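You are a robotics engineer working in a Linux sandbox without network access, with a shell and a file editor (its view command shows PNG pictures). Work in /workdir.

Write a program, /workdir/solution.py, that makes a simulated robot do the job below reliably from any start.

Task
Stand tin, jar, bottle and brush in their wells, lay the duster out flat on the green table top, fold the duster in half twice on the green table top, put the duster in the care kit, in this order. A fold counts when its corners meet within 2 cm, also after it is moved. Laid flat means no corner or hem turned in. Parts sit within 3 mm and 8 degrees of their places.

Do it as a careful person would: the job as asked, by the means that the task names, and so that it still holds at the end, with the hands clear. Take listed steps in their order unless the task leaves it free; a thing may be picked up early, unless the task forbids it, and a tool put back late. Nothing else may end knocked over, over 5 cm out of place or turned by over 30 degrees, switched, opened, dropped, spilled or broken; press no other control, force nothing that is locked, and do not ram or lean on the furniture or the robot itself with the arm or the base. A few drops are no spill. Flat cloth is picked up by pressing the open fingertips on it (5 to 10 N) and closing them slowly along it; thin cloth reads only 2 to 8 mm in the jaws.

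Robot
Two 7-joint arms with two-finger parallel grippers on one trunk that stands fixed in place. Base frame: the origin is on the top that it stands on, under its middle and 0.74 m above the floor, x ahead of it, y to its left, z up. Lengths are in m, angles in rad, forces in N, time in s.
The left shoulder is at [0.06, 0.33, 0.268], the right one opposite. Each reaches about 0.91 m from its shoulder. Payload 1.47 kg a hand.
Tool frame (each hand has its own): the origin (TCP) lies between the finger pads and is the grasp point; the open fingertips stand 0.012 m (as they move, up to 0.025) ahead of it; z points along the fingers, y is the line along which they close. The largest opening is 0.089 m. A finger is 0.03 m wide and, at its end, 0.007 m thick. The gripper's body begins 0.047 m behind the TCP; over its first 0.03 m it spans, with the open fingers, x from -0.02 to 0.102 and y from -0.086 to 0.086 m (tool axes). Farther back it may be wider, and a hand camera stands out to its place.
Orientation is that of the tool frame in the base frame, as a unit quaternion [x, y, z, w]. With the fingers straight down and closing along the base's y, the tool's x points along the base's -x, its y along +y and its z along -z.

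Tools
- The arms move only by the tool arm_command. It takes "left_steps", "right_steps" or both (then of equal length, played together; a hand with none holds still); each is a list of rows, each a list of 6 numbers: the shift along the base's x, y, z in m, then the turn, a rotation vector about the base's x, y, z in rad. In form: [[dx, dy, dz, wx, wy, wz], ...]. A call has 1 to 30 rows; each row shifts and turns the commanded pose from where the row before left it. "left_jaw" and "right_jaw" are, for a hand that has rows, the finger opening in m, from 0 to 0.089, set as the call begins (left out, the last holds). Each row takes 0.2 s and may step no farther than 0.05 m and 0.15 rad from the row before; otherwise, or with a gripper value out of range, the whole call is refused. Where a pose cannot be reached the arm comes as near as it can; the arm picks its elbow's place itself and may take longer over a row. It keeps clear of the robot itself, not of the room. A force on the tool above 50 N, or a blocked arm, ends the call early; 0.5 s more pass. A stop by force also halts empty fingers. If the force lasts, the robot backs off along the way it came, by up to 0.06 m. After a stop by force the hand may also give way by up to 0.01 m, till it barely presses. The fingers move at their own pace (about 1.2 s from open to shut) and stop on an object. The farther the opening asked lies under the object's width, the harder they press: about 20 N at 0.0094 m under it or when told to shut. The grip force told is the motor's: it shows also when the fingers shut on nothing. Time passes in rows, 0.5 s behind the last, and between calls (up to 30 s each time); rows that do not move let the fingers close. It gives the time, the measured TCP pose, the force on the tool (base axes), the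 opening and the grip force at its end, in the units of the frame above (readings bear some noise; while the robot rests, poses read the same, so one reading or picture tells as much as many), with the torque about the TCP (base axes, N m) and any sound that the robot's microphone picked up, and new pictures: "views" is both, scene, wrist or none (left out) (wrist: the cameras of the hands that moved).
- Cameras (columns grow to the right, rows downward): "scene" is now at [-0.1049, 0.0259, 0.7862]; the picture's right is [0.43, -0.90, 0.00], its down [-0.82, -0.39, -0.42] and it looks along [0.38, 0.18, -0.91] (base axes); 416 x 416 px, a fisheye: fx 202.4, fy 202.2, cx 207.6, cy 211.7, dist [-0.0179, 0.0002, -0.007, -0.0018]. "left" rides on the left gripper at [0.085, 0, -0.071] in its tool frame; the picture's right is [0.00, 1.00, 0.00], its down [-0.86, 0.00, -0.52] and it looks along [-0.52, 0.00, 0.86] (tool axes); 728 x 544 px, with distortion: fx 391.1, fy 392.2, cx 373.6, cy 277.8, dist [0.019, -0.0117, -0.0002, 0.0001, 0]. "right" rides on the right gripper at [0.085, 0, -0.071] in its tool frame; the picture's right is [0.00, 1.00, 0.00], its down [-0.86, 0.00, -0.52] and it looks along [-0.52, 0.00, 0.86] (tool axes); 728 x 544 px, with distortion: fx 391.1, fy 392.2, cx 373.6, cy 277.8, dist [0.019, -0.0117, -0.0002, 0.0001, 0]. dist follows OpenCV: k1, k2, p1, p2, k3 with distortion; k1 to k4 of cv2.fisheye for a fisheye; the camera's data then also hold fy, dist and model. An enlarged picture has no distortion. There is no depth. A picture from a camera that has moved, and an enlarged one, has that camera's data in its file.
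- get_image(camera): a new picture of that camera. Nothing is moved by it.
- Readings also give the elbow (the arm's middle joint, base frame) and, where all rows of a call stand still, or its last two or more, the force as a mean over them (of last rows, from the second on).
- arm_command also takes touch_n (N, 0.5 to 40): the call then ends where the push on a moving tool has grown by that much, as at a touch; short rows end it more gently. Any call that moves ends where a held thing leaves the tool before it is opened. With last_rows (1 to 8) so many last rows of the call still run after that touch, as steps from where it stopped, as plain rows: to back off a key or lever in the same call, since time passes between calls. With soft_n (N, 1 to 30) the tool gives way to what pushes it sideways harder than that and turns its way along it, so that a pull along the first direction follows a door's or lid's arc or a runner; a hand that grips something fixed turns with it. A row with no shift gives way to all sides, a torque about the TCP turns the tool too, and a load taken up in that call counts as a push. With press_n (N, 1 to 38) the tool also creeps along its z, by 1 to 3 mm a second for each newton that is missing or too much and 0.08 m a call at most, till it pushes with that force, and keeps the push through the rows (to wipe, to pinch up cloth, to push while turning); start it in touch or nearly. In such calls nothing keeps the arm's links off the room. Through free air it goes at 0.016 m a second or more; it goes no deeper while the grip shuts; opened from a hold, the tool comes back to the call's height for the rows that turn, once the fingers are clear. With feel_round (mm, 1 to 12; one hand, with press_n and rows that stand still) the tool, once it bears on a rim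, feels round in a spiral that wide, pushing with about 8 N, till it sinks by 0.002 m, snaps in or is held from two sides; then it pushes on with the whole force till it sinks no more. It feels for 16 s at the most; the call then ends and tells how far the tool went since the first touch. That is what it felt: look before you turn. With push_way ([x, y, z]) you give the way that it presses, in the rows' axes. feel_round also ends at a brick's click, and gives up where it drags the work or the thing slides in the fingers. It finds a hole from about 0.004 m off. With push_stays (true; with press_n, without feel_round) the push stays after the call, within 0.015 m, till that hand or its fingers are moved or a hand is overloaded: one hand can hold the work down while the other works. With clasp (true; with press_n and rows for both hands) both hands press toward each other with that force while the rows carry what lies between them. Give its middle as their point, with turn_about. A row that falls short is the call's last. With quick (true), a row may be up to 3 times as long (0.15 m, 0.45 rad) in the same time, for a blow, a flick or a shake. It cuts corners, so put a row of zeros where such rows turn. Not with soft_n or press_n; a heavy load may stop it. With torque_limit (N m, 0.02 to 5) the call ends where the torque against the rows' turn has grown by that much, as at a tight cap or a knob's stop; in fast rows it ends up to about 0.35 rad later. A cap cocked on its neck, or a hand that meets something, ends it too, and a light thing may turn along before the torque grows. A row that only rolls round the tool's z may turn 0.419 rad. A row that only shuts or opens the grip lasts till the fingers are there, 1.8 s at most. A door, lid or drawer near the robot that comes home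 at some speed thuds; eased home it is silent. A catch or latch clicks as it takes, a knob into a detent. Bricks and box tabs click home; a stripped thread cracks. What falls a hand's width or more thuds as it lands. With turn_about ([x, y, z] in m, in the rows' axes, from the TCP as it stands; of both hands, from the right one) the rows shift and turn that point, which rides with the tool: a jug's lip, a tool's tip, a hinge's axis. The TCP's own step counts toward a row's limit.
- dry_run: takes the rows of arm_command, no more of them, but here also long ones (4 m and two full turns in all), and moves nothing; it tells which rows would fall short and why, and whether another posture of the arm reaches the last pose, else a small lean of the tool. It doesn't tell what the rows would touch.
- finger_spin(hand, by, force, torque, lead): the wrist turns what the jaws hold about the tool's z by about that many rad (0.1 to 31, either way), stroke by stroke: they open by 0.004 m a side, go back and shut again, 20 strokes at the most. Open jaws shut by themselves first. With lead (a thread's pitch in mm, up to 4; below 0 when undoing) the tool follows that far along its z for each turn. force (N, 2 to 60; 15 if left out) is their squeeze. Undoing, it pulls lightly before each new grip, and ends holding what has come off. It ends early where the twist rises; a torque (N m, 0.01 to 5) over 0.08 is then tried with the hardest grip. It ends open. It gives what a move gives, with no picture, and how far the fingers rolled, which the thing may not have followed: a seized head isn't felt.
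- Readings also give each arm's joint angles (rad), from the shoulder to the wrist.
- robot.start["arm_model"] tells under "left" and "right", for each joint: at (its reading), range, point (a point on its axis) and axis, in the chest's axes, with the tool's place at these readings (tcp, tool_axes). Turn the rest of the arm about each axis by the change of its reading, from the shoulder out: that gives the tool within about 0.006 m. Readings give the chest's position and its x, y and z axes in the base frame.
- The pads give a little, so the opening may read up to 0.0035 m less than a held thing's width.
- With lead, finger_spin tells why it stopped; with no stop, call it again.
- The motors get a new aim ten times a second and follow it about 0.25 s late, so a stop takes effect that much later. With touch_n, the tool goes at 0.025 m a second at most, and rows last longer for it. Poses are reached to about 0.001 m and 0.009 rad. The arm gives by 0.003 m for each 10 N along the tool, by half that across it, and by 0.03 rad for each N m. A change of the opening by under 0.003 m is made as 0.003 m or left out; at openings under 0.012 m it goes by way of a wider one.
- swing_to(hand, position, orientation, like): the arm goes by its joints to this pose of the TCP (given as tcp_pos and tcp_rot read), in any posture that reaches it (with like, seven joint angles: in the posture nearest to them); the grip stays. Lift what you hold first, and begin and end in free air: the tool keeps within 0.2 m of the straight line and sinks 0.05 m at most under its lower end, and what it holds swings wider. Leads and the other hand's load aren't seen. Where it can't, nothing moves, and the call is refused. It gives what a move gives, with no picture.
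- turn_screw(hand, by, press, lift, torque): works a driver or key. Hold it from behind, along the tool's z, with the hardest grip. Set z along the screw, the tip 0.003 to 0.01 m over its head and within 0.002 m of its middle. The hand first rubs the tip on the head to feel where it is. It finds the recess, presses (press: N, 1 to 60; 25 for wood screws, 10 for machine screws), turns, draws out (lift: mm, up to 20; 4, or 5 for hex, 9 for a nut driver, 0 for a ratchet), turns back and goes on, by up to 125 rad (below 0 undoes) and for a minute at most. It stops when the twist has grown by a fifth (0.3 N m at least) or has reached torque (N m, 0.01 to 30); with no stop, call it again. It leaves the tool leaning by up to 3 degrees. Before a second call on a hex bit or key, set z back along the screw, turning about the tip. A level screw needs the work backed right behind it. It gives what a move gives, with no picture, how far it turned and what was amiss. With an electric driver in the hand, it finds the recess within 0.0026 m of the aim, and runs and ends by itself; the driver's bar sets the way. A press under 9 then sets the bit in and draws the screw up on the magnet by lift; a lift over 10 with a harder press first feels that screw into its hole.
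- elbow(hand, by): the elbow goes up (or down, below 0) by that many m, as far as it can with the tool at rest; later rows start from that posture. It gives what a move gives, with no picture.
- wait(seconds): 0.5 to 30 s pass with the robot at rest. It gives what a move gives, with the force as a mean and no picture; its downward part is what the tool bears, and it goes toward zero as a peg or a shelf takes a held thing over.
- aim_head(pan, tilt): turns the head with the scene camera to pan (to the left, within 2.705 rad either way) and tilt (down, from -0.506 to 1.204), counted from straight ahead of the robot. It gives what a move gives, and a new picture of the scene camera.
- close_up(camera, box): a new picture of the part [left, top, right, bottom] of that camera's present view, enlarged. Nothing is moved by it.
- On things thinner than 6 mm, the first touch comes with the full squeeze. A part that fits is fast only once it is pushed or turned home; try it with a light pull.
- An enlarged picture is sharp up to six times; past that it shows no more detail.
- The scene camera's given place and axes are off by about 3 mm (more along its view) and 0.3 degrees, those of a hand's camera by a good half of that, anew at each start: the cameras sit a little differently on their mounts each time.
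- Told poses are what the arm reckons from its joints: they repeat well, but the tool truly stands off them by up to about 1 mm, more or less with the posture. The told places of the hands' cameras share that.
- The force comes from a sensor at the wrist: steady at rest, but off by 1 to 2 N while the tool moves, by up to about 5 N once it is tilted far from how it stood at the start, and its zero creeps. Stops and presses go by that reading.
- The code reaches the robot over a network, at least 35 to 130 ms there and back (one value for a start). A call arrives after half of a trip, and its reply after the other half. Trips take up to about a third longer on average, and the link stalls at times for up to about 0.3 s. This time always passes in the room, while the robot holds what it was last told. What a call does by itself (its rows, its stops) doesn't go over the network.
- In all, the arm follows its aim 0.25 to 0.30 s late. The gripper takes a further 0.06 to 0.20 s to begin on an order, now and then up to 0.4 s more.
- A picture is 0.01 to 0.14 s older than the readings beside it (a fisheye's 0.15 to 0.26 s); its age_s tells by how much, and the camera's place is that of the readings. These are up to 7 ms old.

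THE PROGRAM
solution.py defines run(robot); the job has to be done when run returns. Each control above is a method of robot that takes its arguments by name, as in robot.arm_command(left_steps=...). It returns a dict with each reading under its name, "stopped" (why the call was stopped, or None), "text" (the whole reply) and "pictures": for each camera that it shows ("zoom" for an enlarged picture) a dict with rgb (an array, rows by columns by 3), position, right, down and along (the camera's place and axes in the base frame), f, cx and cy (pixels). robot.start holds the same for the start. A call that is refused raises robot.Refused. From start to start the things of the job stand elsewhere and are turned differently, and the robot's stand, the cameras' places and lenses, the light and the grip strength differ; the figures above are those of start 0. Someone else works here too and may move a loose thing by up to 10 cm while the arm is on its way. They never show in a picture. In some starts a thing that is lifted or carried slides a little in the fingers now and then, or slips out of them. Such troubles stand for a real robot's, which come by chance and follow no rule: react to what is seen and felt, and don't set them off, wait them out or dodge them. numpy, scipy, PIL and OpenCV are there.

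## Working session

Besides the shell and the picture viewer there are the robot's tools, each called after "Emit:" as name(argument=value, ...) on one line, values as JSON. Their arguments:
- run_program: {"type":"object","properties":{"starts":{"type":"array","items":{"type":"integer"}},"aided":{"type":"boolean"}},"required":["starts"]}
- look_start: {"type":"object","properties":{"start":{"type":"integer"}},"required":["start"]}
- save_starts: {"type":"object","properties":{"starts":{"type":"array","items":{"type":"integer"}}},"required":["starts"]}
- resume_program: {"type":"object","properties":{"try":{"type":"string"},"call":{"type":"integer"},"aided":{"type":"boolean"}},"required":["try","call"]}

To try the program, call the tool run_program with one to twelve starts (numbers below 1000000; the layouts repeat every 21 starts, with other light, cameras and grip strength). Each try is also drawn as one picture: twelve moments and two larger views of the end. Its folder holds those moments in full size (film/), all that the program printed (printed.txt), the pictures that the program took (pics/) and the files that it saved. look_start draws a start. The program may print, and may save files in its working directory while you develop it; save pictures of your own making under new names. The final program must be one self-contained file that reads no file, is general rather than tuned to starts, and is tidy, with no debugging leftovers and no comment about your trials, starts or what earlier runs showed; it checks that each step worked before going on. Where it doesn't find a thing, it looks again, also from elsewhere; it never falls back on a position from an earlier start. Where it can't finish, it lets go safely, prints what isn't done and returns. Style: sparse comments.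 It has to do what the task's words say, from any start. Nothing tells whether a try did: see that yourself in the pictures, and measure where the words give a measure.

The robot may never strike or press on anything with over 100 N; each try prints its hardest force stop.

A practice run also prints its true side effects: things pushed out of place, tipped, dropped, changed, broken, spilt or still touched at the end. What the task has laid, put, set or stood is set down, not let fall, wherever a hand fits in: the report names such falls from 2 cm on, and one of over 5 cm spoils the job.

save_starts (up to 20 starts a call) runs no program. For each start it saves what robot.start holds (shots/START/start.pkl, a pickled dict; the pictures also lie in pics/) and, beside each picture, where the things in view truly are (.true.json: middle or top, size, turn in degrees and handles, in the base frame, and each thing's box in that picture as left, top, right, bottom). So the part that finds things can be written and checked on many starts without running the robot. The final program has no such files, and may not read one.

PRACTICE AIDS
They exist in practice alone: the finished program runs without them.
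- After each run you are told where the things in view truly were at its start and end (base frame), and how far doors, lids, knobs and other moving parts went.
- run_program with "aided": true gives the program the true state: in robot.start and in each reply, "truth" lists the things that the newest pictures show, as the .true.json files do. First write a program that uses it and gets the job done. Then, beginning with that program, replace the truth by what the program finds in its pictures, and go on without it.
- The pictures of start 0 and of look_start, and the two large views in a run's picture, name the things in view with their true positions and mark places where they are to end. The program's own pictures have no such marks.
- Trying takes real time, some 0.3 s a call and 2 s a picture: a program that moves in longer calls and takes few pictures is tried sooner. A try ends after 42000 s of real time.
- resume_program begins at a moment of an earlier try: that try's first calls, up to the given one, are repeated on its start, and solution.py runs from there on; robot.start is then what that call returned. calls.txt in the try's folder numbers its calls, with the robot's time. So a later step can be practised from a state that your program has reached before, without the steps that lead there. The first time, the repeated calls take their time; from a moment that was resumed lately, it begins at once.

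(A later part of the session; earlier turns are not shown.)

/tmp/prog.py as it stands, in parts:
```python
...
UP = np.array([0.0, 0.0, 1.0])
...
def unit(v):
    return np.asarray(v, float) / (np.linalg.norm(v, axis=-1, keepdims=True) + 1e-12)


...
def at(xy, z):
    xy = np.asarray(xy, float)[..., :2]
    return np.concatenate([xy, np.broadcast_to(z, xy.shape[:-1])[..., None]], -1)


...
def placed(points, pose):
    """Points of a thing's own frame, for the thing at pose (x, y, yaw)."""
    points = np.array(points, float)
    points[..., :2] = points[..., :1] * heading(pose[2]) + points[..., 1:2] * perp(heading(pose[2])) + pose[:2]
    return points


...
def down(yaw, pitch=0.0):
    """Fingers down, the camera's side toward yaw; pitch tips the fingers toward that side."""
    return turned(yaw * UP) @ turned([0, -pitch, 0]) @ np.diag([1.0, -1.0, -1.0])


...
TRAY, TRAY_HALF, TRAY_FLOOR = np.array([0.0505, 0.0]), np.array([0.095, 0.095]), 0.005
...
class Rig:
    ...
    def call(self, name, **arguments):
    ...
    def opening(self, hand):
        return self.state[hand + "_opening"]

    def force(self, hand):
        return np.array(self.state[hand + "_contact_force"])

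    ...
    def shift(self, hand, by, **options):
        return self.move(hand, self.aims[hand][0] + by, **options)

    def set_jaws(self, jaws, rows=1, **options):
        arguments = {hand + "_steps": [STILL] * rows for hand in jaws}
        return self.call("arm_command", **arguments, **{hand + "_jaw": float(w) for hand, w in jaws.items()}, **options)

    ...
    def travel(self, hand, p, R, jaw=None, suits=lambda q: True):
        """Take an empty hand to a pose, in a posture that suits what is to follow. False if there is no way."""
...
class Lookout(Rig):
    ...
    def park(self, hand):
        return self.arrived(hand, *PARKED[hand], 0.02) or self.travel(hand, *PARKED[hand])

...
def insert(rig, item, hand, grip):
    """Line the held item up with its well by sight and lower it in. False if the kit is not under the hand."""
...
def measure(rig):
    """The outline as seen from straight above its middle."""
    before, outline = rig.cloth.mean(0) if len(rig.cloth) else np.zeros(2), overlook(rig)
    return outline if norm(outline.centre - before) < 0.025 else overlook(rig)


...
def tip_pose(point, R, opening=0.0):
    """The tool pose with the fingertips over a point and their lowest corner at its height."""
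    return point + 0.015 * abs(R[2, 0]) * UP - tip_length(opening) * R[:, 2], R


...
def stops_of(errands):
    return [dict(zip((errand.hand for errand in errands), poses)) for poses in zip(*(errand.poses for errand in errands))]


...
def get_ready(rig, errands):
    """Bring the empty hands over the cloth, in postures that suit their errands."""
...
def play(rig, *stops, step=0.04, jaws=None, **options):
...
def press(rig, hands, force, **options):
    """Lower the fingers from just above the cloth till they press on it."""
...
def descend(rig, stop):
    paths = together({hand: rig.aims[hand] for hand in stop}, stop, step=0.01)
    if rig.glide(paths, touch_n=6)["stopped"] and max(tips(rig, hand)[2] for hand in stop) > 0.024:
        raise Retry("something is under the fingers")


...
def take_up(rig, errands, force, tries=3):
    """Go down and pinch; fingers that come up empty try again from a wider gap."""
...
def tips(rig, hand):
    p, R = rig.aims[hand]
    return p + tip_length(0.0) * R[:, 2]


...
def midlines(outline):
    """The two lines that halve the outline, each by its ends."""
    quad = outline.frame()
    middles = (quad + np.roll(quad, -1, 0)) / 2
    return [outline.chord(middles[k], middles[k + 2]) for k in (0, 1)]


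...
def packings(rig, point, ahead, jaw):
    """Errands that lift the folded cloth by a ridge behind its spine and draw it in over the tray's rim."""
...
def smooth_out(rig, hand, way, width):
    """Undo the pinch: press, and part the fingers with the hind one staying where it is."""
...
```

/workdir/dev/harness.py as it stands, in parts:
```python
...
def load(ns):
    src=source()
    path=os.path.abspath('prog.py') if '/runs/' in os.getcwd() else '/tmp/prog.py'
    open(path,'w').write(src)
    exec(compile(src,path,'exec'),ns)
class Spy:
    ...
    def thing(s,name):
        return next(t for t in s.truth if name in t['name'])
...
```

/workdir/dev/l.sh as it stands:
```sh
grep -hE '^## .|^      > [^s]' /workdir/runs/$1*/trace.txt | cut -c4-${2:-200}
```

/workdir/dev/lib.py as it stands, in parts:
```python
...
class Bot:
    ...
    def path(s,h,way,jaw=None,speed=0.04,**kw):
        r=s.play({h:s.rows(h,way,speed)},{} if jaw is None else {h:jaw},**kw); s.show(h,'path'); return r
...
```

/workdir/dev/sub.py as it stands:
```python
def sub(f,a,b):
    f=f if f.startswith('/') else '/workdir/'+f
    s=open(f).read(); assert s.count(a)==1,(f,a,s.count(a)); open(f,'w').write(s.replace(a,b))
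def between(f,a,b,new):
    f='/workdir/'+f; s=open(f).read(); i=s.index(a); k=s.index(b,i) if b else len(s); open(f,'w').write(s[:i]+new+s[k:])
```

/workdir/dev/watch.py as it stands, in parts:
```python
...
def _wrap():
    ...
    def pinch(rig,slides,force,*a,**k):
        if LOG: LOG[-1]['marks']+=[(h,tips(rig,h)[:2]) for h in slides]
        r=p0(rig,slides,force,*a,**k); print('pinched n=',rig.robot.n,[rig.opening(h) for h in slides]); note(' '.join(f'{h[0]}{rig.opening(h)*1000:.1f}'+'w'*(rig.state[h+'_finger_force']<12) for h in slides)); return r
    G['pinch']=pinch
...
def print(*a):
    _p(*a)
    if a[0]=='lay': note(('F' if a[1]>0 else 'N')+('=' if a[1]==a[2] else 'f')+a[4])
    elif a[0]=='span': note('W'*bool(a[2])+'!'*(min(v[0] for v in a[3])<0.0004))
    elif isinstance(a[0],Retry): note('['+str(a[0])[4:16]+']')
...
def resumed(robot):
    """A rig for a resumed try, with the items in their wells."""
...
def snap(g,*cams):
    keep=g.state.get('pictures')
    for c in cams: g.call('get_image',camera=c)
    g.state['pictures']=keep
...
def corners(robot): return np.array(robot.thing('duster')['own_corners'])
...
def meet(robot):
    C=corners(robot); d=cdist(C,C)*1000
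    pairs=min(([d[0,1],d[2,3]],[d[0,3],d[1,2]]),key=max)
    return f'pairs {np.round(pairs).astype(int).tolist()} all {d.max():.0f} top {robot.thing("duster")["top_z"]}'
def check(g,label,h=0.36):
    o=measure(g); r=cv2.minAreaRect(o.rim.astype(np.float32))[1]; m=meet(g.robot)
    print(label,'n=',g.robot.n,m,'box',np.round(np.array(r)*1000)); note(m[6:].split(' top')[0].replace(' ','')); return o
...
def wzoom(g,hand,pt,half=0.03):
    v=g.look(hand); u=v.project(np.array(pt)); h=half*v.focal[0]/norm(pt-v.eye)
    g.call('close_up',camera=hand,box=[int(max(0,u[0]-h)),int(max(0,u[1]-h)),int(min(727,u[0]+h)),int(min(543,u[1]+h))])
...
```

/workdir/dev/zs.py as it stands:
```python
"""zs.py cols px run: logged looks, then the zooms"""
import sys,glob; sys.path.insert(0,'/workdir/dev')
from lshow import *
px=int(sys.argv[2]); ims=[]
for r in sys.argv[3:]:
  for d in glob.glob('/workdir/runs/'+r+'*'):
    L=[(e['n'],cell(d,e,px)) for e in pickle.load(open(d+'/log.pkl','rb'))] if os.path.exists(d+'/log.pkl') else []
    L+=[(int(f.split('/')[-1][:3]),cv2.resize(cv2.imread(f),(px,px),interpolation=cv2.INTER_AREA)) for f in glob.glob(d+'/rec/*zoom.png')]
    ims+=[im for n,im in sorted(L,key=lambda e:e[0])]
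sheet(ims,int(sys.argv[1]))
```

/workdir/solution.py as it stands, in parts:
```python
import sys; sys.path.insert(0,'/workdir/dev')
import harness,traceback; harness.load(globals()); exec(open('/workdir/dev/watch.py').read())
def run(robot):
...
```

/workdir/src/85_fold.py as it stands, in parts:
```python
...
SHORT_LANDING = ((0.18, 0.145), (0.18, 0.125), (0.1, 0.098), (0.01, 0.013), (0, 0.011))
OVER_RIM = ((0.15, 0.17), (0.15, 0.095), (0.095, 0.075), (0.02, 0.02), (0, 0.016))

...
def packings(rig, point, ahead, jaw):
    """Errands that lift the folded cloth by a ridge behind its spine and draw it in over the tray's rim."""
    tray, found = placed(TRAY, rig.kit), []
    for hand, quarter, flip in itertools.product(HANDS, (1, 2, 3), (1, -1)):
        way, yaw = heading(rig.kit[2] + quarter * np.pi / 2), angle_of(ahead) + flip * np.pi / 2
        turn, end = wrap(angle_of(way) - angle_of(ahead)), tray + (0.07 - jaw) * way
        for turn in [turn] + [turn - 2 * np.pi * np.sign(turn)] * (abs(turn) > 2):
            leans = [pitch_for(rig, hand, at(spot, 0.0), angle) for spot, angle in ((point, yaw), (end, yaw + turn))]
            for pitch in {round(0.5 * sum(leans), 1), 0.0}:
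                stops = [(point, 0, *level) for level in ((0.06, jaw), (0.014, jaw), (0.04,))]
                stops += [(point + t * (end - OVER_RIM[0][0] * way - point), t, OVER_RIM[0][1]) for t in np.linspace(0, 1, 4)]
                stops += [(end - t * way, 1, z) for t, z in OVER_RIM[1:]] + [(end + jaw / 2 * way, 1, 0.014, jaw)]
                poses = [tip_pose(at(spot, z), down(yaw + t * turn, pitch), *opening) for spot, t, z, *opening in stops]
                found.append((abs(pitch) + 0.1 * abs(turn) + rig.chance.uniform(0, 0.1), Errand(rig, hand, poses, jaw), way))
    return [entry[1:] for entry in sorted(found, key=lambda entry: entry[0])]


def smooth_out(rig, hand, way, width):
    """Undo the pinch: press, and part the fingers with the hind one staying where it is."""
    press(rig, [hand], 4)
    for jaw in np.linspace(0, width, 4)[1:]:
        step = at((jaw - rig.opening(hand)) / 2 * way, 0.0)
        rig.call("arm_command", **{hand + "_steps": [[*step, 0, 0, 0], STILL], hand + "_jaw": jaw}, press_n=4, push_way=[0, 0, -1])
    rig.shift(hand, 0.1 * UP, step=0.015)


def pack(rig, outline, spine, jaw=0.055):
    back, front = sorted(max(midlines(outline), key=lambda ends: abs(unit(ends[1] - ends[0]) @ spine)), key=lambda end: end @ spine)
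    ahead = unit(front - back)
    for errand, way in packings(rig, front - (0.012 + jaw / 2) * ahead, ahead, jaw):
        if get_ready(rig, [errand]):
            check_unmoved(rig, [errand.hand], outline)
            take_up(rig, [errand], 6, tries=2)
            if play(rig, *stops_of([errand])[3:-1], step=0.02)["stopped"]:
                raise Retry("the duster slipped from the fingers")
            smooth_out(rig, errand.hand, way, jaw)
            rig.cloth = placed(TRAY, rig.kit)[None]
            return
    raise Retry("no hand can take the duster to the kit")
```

View /workdir/viz/m.png

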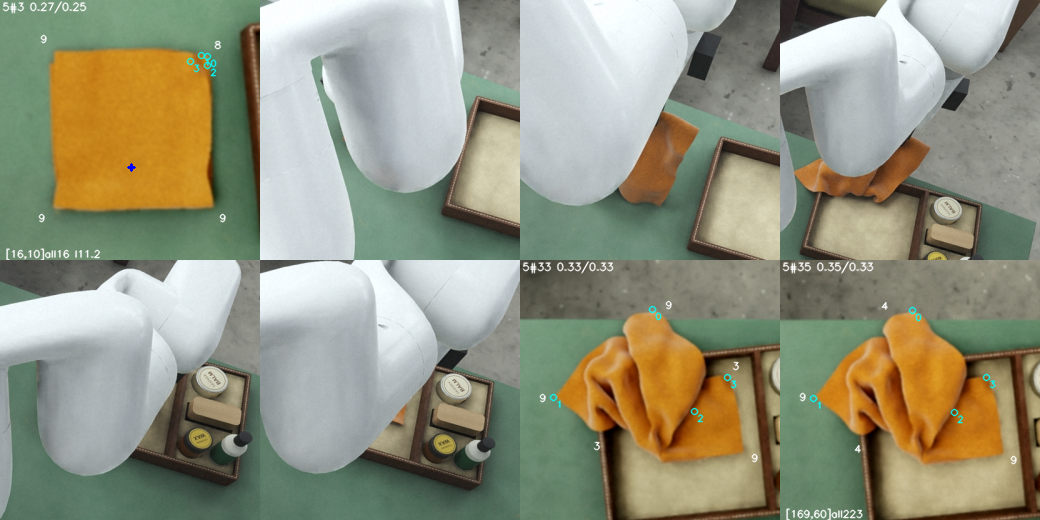

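```bash
cd /workdir; grep -E '^\[|^##|^      >' runs/084_start5/trace.txt | sed -n 6,32p | cut -c1-230; python - <<'E'
import cv2,glob
f=sorted(glob.glob('/workdir/runs/084_start5/rec/*left.png')); print([x[-12:] for x in f])
E
```

```text
[4 t=432.6 13s] arm_command {'left_jaw': 0.055} L n=13 p=[0.4083, 0.1116, 0.1697] F=[0.0, -0.3, -0.4] o=0.0547/0.0
[5 t=433.9 14s] arm_command {'left_jaw': 0.055} L n=3 p=[0.4087, 0.1114, 0.0819] F=[0.1, -0.1, -0.5] o=0.0547/0.0
## left [-0.9945 -0.1049] [ 0.  0. -1.]
[6 t=436.3 17s] arm_command {'touch_n': 6} L n=5 p=[0.4087, 0.1112, 0.0357] F=[-0.1, -0.2, 0.6] o=0.0547/0.0
[7 t=437.9 24s] arm_command {'press_n': 6.0, 'push_way': [0, 0, -1]} L n=5 p=[0.4086, 0.111, 0.0248] F=[-0.5, 0.1, 3.3] o=0.0551/0.5
[8 t=439.5 29s] arm_command {'press_n': 6.0, 'push_way': [0, 0, -1]} L n=5 p=[0.4094, 0.111, 0.0246] F=[-0.4, -0.2, 4.8] o=0.0551/1.7
[9 t=443.1 49s] arm_command {'left_jaw': 0.005, 'press_n': 6.0, 'push_way': [0, 0, -1]} L n=5 p=[0.4094, 0.1103, 0.028] F=[-0.2, -0.2, 4.5] o=0.0112/28.3
[10 t=444.5 54s] arm_command {'left_jaw': 0.0, 'press_n': 6.0, 'push_way': [0, 0, -1]} L n=4 p=[0.4095, 0.1103, 0.0279] F=[-0.2, -0.1, 6.3] o=0.0112/28.0
## pinched n= 10 [0.0112]
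[11 t=None 55s] get_image {'camera': 'scene'}
[12 t=None 56s] close_up {'camera': 'scene'}
## pinch 12 [409, 110, 4] [[103,-68,2],[104,-64,1],[96,-69,1],[96,-56,4]] pairs [4, 13] all 14 top 0.028
[13 t=447.1 67s] arm_command {} L n=9 p=[0.408, 0.1117, 0.1921] F=[0.0, -0.2, -0.6] o=0.0112/28.0
[14 t=None 68s] get_image {'camera': 'scene'}
[15 t=None 68s] close_up {'camera': 'scene'}
## lift 15 [408, 112, 168] [[37,23,3],[41,17,1],[-21,-59,3],[7,-33,73]] pairs [7, 80] all 100 top 0.187
[16 t=451.7 84s] arm_command {} L n=19 p=[0.5819, -0.0876, 0.1187] F=[0.1, -0.1, -0.4] o=0.0112/27.5
[17 t=None 85s] get_image {'camera': 'scene'}
[18 t=None 85s] close_up {'camera': 'scene'}
## hang 18 [581, -87, 95] [[29,120,-12],[-74,151,1],[-64,-30,6],[20,-33,-2]] pairs [108, 84] all 207 top 0.114
[19 t=454.4 97s] arm_command {} L n=10 p=[0.4327, -0.1025, 0.0397] F=[0.2, 0.0, -0.3] o=0.0112/27.8
[20 t=None 98s] get_image {'camera': 'scene'}
[21 t=None 99s] close_up {'camera': 'scene'}
## landed 21 [432, -103, 16] [[184,42,-7],[73,168,1],[52,-14,6],[98,-50,6]] pairs [168, 58] all 219 top 0.049
[22 t=None 100s] get_image {'camera': 'left'}
[23 t=456.3 107s] arm_command {'press_n': 4, 'push_way': [0, 0, -1]} L n=5 p=[0.4329, -0.1031, 0.0324] F=[-0.1, -0.2, 2.4] o=0.0112/28.1
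[24 t=457.9 116s] arm_command {'press_n': 4, 'push_way': [0, 0, -1]} L n=5 p=[0.4332, -0.1034, 0.0323] F=[-0.6, 0.1, 3.6] o=0.0108/28.0
['003_left.png', '022_left.png', '031_left.png', '033_left.png', '035_left.png']
```

```bash
cd /workdir; cat > dev/x3.py <<'E'
import sys; sys.path.insert(0,'/workdir/dev')
import harness,traceback; harness.load(globals()); exec(open('/workdir/dev/watch.py').read())
def run(robot):
    robot,g=resumed(robot); g.berth=0.008; g.mounts['left']=np.array([-1.5,-0.1,-0.2,-0.7,0.1,0.1])/1000
    try:
        h='left'; jaw=0.075; F=6
        P=np.array([0.37+0.012+jaw/2,0.11]); R=down(np.pi/2)
        g.park('right'); g.travel(h,*tip_pose(at(P,0.06),R,jaw),jaw)
        def st(l,pic=True):
            p=tips(g,h); wzoom(g,h,at(p,max(0.01,p[2])),0.06) if pic else snap(g,'scene'); print(l,robot.n,g.opening(h),g.state[h+'_finger_force'],g.force(h),round(p[2]*1000,1),str(np.round((corners(robot)-at(p,0))*1000).astype(int).tolist()).replace(' ',''),robot.thing('duster')['top_z'])
        descend(g,{h:tip_pose(at(P,0.012),R,jaw)}); press(g,[h],F); st('pressed')
        for w in (0.06,0.045,0.03,0.018,0.005,0.0):
            g.set_jaws({h:w},4,press_n=F,push_way=[0,0,-1]); st(w,w>0)
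        g.shift(h,0.04*UP,step=0.01); st('lift'); g.shift(h,0.08*UP,step=0.02); st('lift')
    except Exception: print('CRASH',traceback.format_exc()[-400:].replace('\n',' '))
E
cp dev/x3.py solution.py
```

```text
(no output)
```

Emit:
resume_program(try="083_start5", call=228, aided=true)

```text
start 5: the program ran to its end; ended at 447 s after 30 calls; force stops 0; side effects: care cloth is still touched; picture: runs/085_start5/film.png
truly, at the start (base frame, m): care kit middle [0.451, -0.152, 0.015], turned 96.0 degrees; horsehair brush middle [0.203, -0.195, 0.018], turned -158.0 degrees; balm tin middle [0.214, 0.024, 0.014], turned 112.0 degrees; wax jar middle [0.287, -0.357, 0.021], turned 123.0 degrees; lotion bottle middle [0.178, -0.054, 0.042], turned 41.0 degrees; duster middle [0.343, 0.28, 0.02], its own corners [[0.384, 0.165, 0.001], [0.379, 0.273, 0.003], [0.252, 0.386, 0.001], [0.374, 0.253, 0.051]], 19% lying open; green table top top [0.25, 0.062, 0.0], turned 0.0 degrees; care kit top [0.446, -0.101, 0.005], turned 96.0 degrees
truly, at the end (base frame, m): care kit middle [0.451, -0.151, 0.015], turned 96.0 degrees; horsehair brush middle [0.46, -0.249, 0.03], turned -174.0 degrees; balm tin middle [0.522, -0.231, 0.026], turned 52.0 degrees; wax jar middle [0.395, -0.234, 0.033], turned 135.0 degrees; lotion bottle middle [0.398, -0.28, 0.054], turned 70.0 degrees; duster middle [0.42, 0.109, 0.103], its own corners [[0.433, 0.046, 0.049], [0.43, 0.049, 0.043], [0.427, 0.048, 0.039], [0.434, 0.056, 0.063]], 9% lying open; green table top top [0.25, 0.062, 0.0], turned 0.0 degrees; care kit top [0.446, -0.101, 0.005], turned 96.0 degrees
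```

```bash
cd /workdir; sh dev/l.sh 085; python dev/zs.py 4 300 085
```

```text
pressed 7 0.076 2.4 [-1.4 -0.3  6.7] -4.2 [[92,-69,2],[93,-65,1],[84,-70,1],[88,-55,3]] 0.017
0.06 10 0.0587 1.1 [ 0.4 -0.5  4.8] -0.2 [[85,-68,2],[86,-64,1],[78,-69,1],[81,-54,3]] 0.026
0.045 13 0.0443 1.8 [-0.4 -0.7  6.8] 1.9 [[80,-67,2],[81,-63,1],[73,-68,1],[75,-53,3]] 0.031
0.03 16 0.0299 0.8 [-0.8  0.2  6.9] 3.9 [[85,-66,2],[87,-64,1],[79,-69,1],[79,-52,4]] 0.033
0.018 19 0.0155 2.1 [-0.1 -0.1  6.6] 4.5 [[77,-66,3],[82,-64,1],[75,-69,1],[71,-52,4]] 0.035
0.005 22 0.013 20.5 [-0.8 -0.6  5.1] 4.7 [[76,-67,3],[81,-66,1],[75,-71,1],[70,-54,4]] 0.038
0.0 24 0.013 20.9 [-0.8 -0.7  5.2] 4.7 [[76,-67,3],[81,-66,1],[75,-71,1],[70,-54,4]] 0.038
lift 27 0.0115 16.8 [ 0.2 -0.1 -0.5] 44.2 [[57,-67,2],[61,-65,1],[57,-70,1],[51,-54,4]] 0.074
lift 30 0.0112 16.7 [ 0.3 -0.1 -0.6] 123.8 [[13,-64,49],[10,-61,43],[7,-62,39],[14,-54,63]] 0.153
```

View /workdir/viz/m.png

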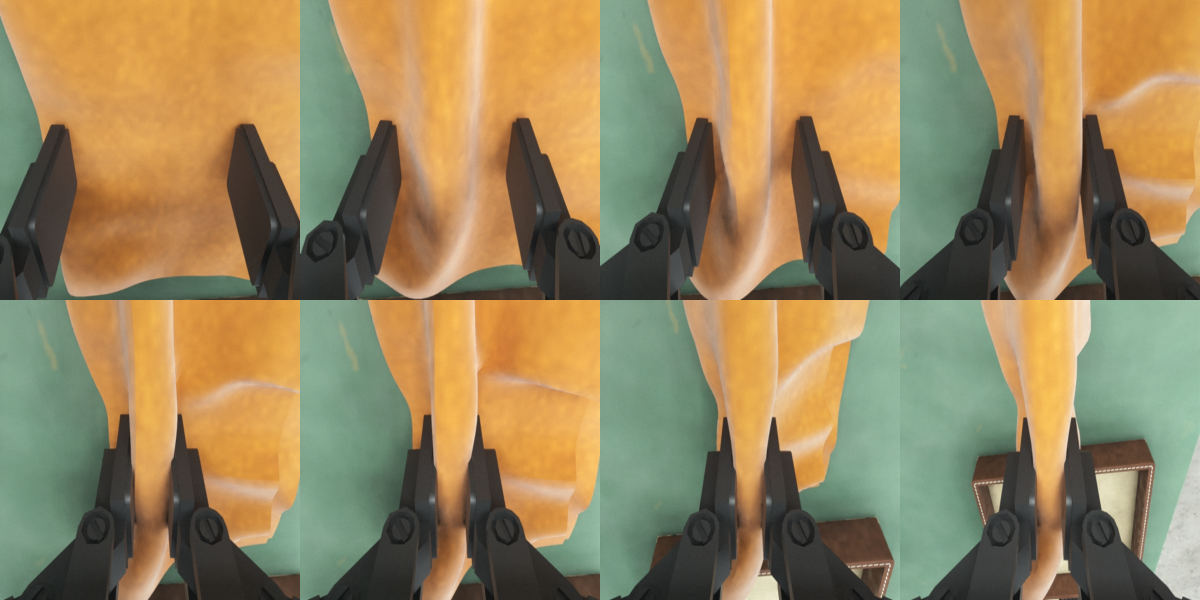

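```bash
cd /workdir; cat > dev/x3.py <<'E'
import sys; sys.path.insert(0,'/workdir/dev')
import harness,traceback; harness.load(globals()); exec(open('/workdir/dev/watch.py').read())
jaw,F,off=0.075,9,0.012
def run(robot):
    robot,g=resumed(robot); g.berth=0.008; g.mounts['left']=np.array([-1.5,-0.1,-0.2,-0.7,0.1,0.1])/1000
    try:
        g.cloth=np.array([[0.45,0.11]]); o=measure(g); spine=np.array([-1.,0])
        back, front = sorted(max(midlines(o), key=lambda ends: abs(unit(ends[1] - ends[0]) @ spine)), key=lambda end: end @ spine)
        ahead = unit(front - back)
        for errand, way in packings(g, front - (off + jaw / 2) * ahead, ahead, jaw):
            if get_ready(g, [errand]): break
        h=errand.hand; print(jaw,F,off,h,way)
        def st(l,pic=True):
            p=tips(g,h); wzoom(g,h,at(p,max(0.01,min(p[2],0.02))),0.09) if pic else snap(g,'scene'); print(l,g.opening(h),np.round(p*1000).astype(int).tolist(),str(np.round((corners(robot)-at(p,0))*1000).astype(int).tolist()).replace(' ',''),meet(robot))
        take_up(g,[errand],F,tries=2); st('pinch'); S=stops_of([errand])
        play(g,*S[3:-4],step=0.02); st('hang',False); play(g,*S[-4:-1],step=0.02); st('landed')
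        smooth_out(g,h,way,jaw); g.cloth=placed(TRAY,g.kit)[None]; check(g,'PK')
    except Exception: print('CRASH',traceback.format_exc()[-400:].replace('\n',' '))
E
cp dev/x3.py solution.py
```

```text
(no output)
```

Emit:
resume_program(try="083_start5", call=228, aided=true)

```text
start 5: the program ran to its end; ended at 470 s after 26 calls; force stops 0; side effects: none; picture: runs/086_start5/film.png
truly, at the start (base frame, m): care kit middle [0.451, -0.152, 0.015], turned 96.0 degrees; horsehair brush middle [0.203, -0.195, 0.018], turned -158.0 degrees; balm tin middle [0.214, 0.024, 0.014], turned 112.0 degrees; wax jar middle [0.287, -0.357, 0.021], turned 123.0 degrees; lotion bottle middle [0.178, -0.054, 0.042], turned 41.0 degrees; duster middle [0.343, 0.28, 0.02], its own corners [[0.384, 0.165, 0.001], [0.379, 0.273, 0.003], [0.252, 0.386, 0.001], [0.374, 0.253, 0.051]], 19% lying open; green table top top [0.25, 0.062, 0.0], turned 0.0 degrees; care kit top [0.446, -0.101, 0.005], turned 96.0 degrees
truly, at the end (base frame, m): care kit middle [0.451, -0.151, 0.015], turned 96.0 degrees; horsehair brush middle [0.46, -0.249, 0.03], turned -174.0 degrees; balm tin middle [0.522, -0.231, 0.026], turned 52.0 degrees; wax jar middle [0.395, -0.234, 0.033], turned 135.0 degrees; lotion bottle middle [0.398, -0.28, 0.054], turned 70.0 degrees; duster middle [0.457, -0.102, 0.015], its own corners [[0.518, -0.162, 0.008], [0.52, -0.16, 0.006], [0.515, -0.166, 0.006], [0.512, -0.152, 0.009]], 17% lying open; green table top top [0.25, 0.062, 0.0], turned 0.0 degrees; care kit top [0.446, -0.101, 0.005], turned 96.0 degrees
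```

```bash
cd /workdir; sed -i 's/^jaw,F,off=.*/jaw,F,off=0.07,9,-0.008/' dev/x3.py; cp dev/x3.py solution.py
```

```text
(no output)
```

Emit:
resume_program(try="083_start5", call=228, aided=true)

```text
start 5: the program ran to its end; ended at 467 s after 27 calls; force stops 0; side effects: none; picture: runs/087_start5/film.png
truly, at the start (base frame, m): care kit middle [0.451, -0.152, 0.015], turned 96.0 degrees; horsehair brush middle [0.203, -0.195, 0.018], turned -158.0 degrees; balm tin middle [0.214, 0.024, 0.014], turned 112.0 degrees; wax jar middle [0.287, -0.357, 0.021], turned 123.0 degrees; lotion bottle middle [0.178, -0.054, 0.042], turned 41.0 degrees; duster middle [0.343, 0.28, 0.02], its own corners [[0.384, 0.165, 0.001], [0.379, 0.273, 0.003], [0.252, 0.386, 0.001], [0.374, 0.253, 0.051]], 19% lying open; green table top top [0.25, 0.062, 0.0], turned 0.0 degrees; care kit top [0.446, -0.101, 0.005], turned 96.0 degrees
truly, at the end (base frame, m): care kit middle [0.451, -0.151, 0.015], turned 96.0 degrees; horsehair brush middle [0.46, -0.249, 0.03], turned -174.0 degrees; balm tin middle [0.522, -0.231, 0.026], turned 52.0 degrees; wax jar middle [0.395, -0.234, 0.033], turned 135.0 degrees; lotion bottle middle [0.398, -0.28, 0.054], turned 70.0 degrees; duster middle [0.477, -0.102, 0.011], its own corners [[0.544, -0.162, 0.023], [0.546, -0.159, 0.028], [0.547, -0.159, 0.027], [0.538, -0.156, 0.014]], 24% lying open; green table top top [0.25, 0.062, 0.0], turned 0.0 degrees; care kit top [0.446, -0.101, 0.005], turned 96.0 degrees
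```

```bash
cd /workdir; sh dev/l.sh 086;  sh dev/l.sh 087; python dev/zs.py 4 260 086 087
```

```text
look n=3 area 0.270 sides [144 147 139 142] 0.25 
0.075 9 0.012 left [-0.9945 -0.1043]
pinched n= 10 [0.0086]
pinch 0.0086 [420, 111, 5] [[69,-67,3],[72,-65,1],[63,-71,1],[64,-53,4]] pairs [15, 11] all 18 top 0.038
hang 0.0058 [598, -85, 90] [[18,-69,23],[14,-66,19],[11,-72,25],[15,-57,33]] pairs [16, 9] all 17 top 0.122
landed 0.0058 [452, -100, 16] [[69,-60,8],[71,-58,6],[66,-64,6],[63,-50,9]] pairs [12, 8] all 15 top 0.049
look n=26 area 0.194 sides [ 87 150 107 147] 0.17 
PK n= 26 pairs [12, 8] all 15 top 0.044 box [115. 165.]
look n=3 area 0.270 sides [144 147 139 142] 0.25 
0.07 9 -0.008 left [-0.9945 -0.1043]
pinched n= 10 [0.0133]
pinch 0.0133 [398, 110, 3] [[91,-69,2],[91,-64,1],[83,-69,1],[86,-54,3]] pairs [5, 15] all 16 top 0.036
hang 0.013 [593, -85, 90] [[13,-66,-14],[13,-62,-25],[13,-57,-13],[15,-56,5]] pairs [12, 18] all 31 top 0.123
landed 0.013 [447, -101, 16] [[98,-62,26],[99,-59,31],[100,-59,31],[93,-56,16]] pairs [13, 1] all 17 top 0.048
look n=25 area 0.278 sides [146 143 136 157] 0.24 
look n=27 area 0.272 sides [141 143 125 162] 0.24 
PK n= 27 pairs [12, 1] all 16 top 0.029 box [148. 167.]
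```

View /workdir/viz/m.png

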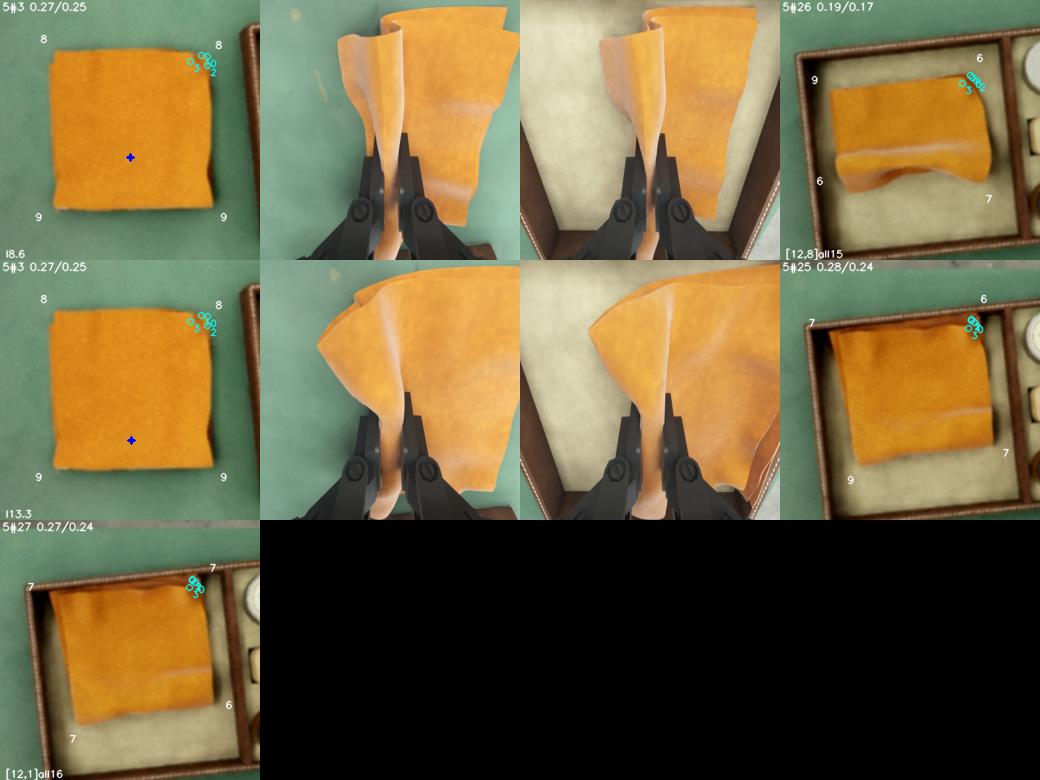

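```bash
cd /workdir; grep -E '^\[' runs/086_start5/trace.txt | sed -n 18,24p | cut -c1-200; python - <<'E'
exec(open('/workdir/dev/sub.py').read())
between('src/85_fold.py','def smooth_out','def pack(','''def smooth_out(rig, hand, way, width):
    """Undo the pinch: press, and part the fingers with the hind one staying where it is."""
    press(rig, [hand], 8)
    for jaw in np.linspace(0, width, 7)[1:]:
        step = at((jaw - rig.opening(hand)) / 2 * way, 0.0)
        rig.call("arm_command", **{hand + "_steps": [STILL, [*step, 0, 0, 0], STILL], hand + "_jaw": jaw}, press_n=8, push_way=[0, 0, -1])
    rig.shift(hand, 0.1 * UP, step=0.015)


''')
sub('src/85_fold.py',"stops += [(end - t * way, 1, z) for t, z in OVER_RIM[1:]]","stops += [(end - t * way, 1, z) for t, z in OVER_RIM[1:]]")
sub('src/85_fold.py',"((0.15, 0.17), (0.15, 0.095), (0.095, 0.075), (0.02, 0.02), (0, 0.016))","((0.14, 0.17), (0.14, 0.085), (0.085, 0.07), (-0.015, 0.035), (0, 0.016))")
sub('src/85_fold.py',"tray + (0.07 - jaw) * way","tray + (0.06 - jaw) * way")
E
sed -i 's/^jaw,F,off=.*/jaw,F,off=0.075,9,0.024/' dev/x3.py; cp dev/x3.py solution.py
```

```text
[18 t=458.4 232s] arm_command {'press_n': 4, 'push_way': [0, 0, -1]} L n=5 p=[0.4523, -0.1006, 0.0371] F=[0.4, 0.1, 2.2] o=0.0058/5.7
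[19 t=460.0 247s] arm_command {'press_n': 4, 'push_way': [0, 0, -1]} L n=5 p=[0.4525, -0.1005, 0.0356] F=[0.3, 0.1, 2.9] o=0.0058/5.3
[20 t=461.6 262s] arm_command {'press_n': 4, 'push_way': [0, 0, -1]} L n=5 p=[0.4527, -0.1009, 0.0353] F=[-0.3, 0.4, 4.2] o=0.0058/5.0
[21 t=462.6 269s] arm_command {'left_jaw': np.float64(0.025), 'press_n': 4, 'push_way': [0, 0, -1]} L n=2 p=[0.4422, -0.1008, 0.0329] F=[0.4, -0.1, 0.2] o=0.0248/0.2
[22 t=463.6 275s] arm_command {'left_jaw': np.float64(0.05), 'press_n': 4, 'push_way': [0, 0, -1]} L n=2 p=[0.4299, -0.1025, 0.0302] F=[-0.1, -0.1, 0.9] o=0.0497/0.0
[23 t=464.7 280s] arm_command {'left_jaw': np.float64(0.075), 'press_n': 4, 'push_way': [0, 0, -1]} L n=2 p=[0.4169, -0.1042, 0.0275] F=[0.4, -0.2, -0.3] o=0.0749/0.1
[24 t=466.7 282s] arm_command {} L n=7 p=[0.4171, -0.1041, 0.1283] F=[0.2, -0.2, -0.4] o=0.0749/0.0
```

Emit:
resume_program(try="083_start5", call=228, aided=true)

```text
start 5: the program ran to its end; ended at 481 s after 31 calls; force stops 0; side effects: none; picture: runs/088_start5/film.png
truly, at the start (base frame, m): care kit middle [0.451, -0.152, 0.015], turned 96.0 degrees; horsehair brush middle [0.203, -0.195, 0.018], turned -158.0 degrees; balm tin middle [0.214, 0.024, 0.014], turned 112.0 degrees; wax jar middle [0.287, -0.357, 0.021], turned 123.0 degrees; lotion bottle middle [0.178, -0.054, 0.042], turned 41.0 degrees; duster middle [0.343, 0.28, 0.02], its own corners [[0.384, 0.165, 0.001], [0.379, 0.273, 0.003], [0.252, 0.386, 0.001], [0.374, 0.253, 0.051]], 19% lying open; green table top top [0.25, 0.062, 0.0], turned 0.0 degrees; care kit top [0.446, -0.101, 0.005], turned 96.0 degrees
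truly, at the end (base frame, m): care kit middle [0.451, -0.151, 0.015], turned 96.0 degrees; horsehair brush middle [0.46, -0.249, 0.03], turned -174.0 degrees; balm tin middle [0.522, -0.231, 0.026], turned 52.0 degrees; wax jar middle [0.395, -0.234, 0.033], turned 135.0 degrees; lotion bottle middle [0.398, -0.28, 0.054], turned 70.0 degrees; duster middle [0.439, -0.106, 0.009], its own corners [[0.507, -0.175, 0.008], [0.511, -0.17, 0.006], [0.503, -0.17, 0.006], [0.511, -0.16, 0.008]], 24% lying open; green table top top [0.25, 0.062, 0.0], turned 0.0 degrees; care kit top [0.446, -0.101, 0.005], turned 96.0 degrees
```

```bash
cd /workdir; sh dev/l.sh 088; python dev/zs.py 4 260 088;  grep -E '^\[' runs/088_start5/trace.txt | sed -n 18,27p | cut -c1-200
```

```text
look n=3 area 0.270 sides [145 148 139 142] 0.25 
0.075 9 0.024 left [-0.9945 -0.1043]
pinched n= 12 [0.004]
pinch 0.004 [433, 110, 3] [[48,-70,8],[48,-70,2],[52,-71,1],[46,-55,4]] pairs [16, 4] all 17 top 0.037
hang 0.0036 [600, -84, 82] [[32,-67,45],[25,-69,40],[16,-68,25],[19,-51,40]] pairs [21, 18] all 26 top 0.112
landed 0.0036 [462, -99, 19] [[45,-69,13],[45,-67,6],[47,-66,6],[54,-40,7]] pairs [7, 27] all 31 top 0.051
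look n=31 area 0.275 sides [139 150 142 141] 0.24 
PK n= 31 pairs [7, 13] all 16 top 0.024 box [155. 158.]
[18 t=None 204s] get_image {'camera': 'left'}
[19 t=None 206s] close_up {'camera': 'left'}
[20 t=462.9 221s] arm_command {'press_n': 8, 'push_way': [0, 0, -1]} L n=5 p=[0.4624, -0.0989, 0.0378] F=[0.3, 0.7, 2.6] o=0.0036/27.8
[21 t=464.6 237s] arm_command {'press_n': 8, 'push_way': [0, 0, -1]} L n=5 p=[0.4631, -0.0993, 0.033] F=[-0.2, 0.7, 6.0] o=0.0036/27.9
[22 t=466.2 254s] arm_command {'press_n': 8, 'push_way': [0, 0, -1]} L n=5 p=[0.4633, -0.0994, 0.0329] F=[-1.0, 1.0, 7.8] o=0.0036/27.4
[23 t=467.8 270s] arm_command {'left_jaw': np.float64(0.0125), 'press_n': 8, 'push_way': [0, 0, -1]} L n=3 p=[0.4603, -0.0999, 0.0325] F=[2.5, -0.1, 6.7] o=0.013/0.3
[24 t=469.4 285s] arm_command {'left_jaw': np.float64(0.025), 'press_n': 8, 'push_way': [0, 0, -1]} L n=3 p=[0.454, -0.1008, 0.0324] F=[2.5, -0.7, 6.9] o=0.0252/0.7
[25 t=471.0 298s] arm_command {'left_jaw': np.float64(0.0375), 'press_n': 8, 'push_way': [0, 0, -1]} L n=3 p=[0.4482, -0.1012, 0.0315] F=[2.7, -0.4, 7.3] o=0.0374/1.1
[26 t=472.6 310s] arm_command {'left_jaw': np.float64(0.05), 'press_n': 8, 'push_way': [0, 0, -1]} L n=3 p=[0.4419, -0.1021, 0.03] F=[2.7, 0.0, 7.4] o=0.05/1.5
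[27 t=474.2 322s] arm_command {'left_jaw': np.float64(0.0625), 'press_n': 8, 'push_way': [0, 0, -1]} L n=3 p=[0.4355, -0.1029, 0.0276] F=[2.2, 0.3, 6.9] o=0.0626/1.9
```

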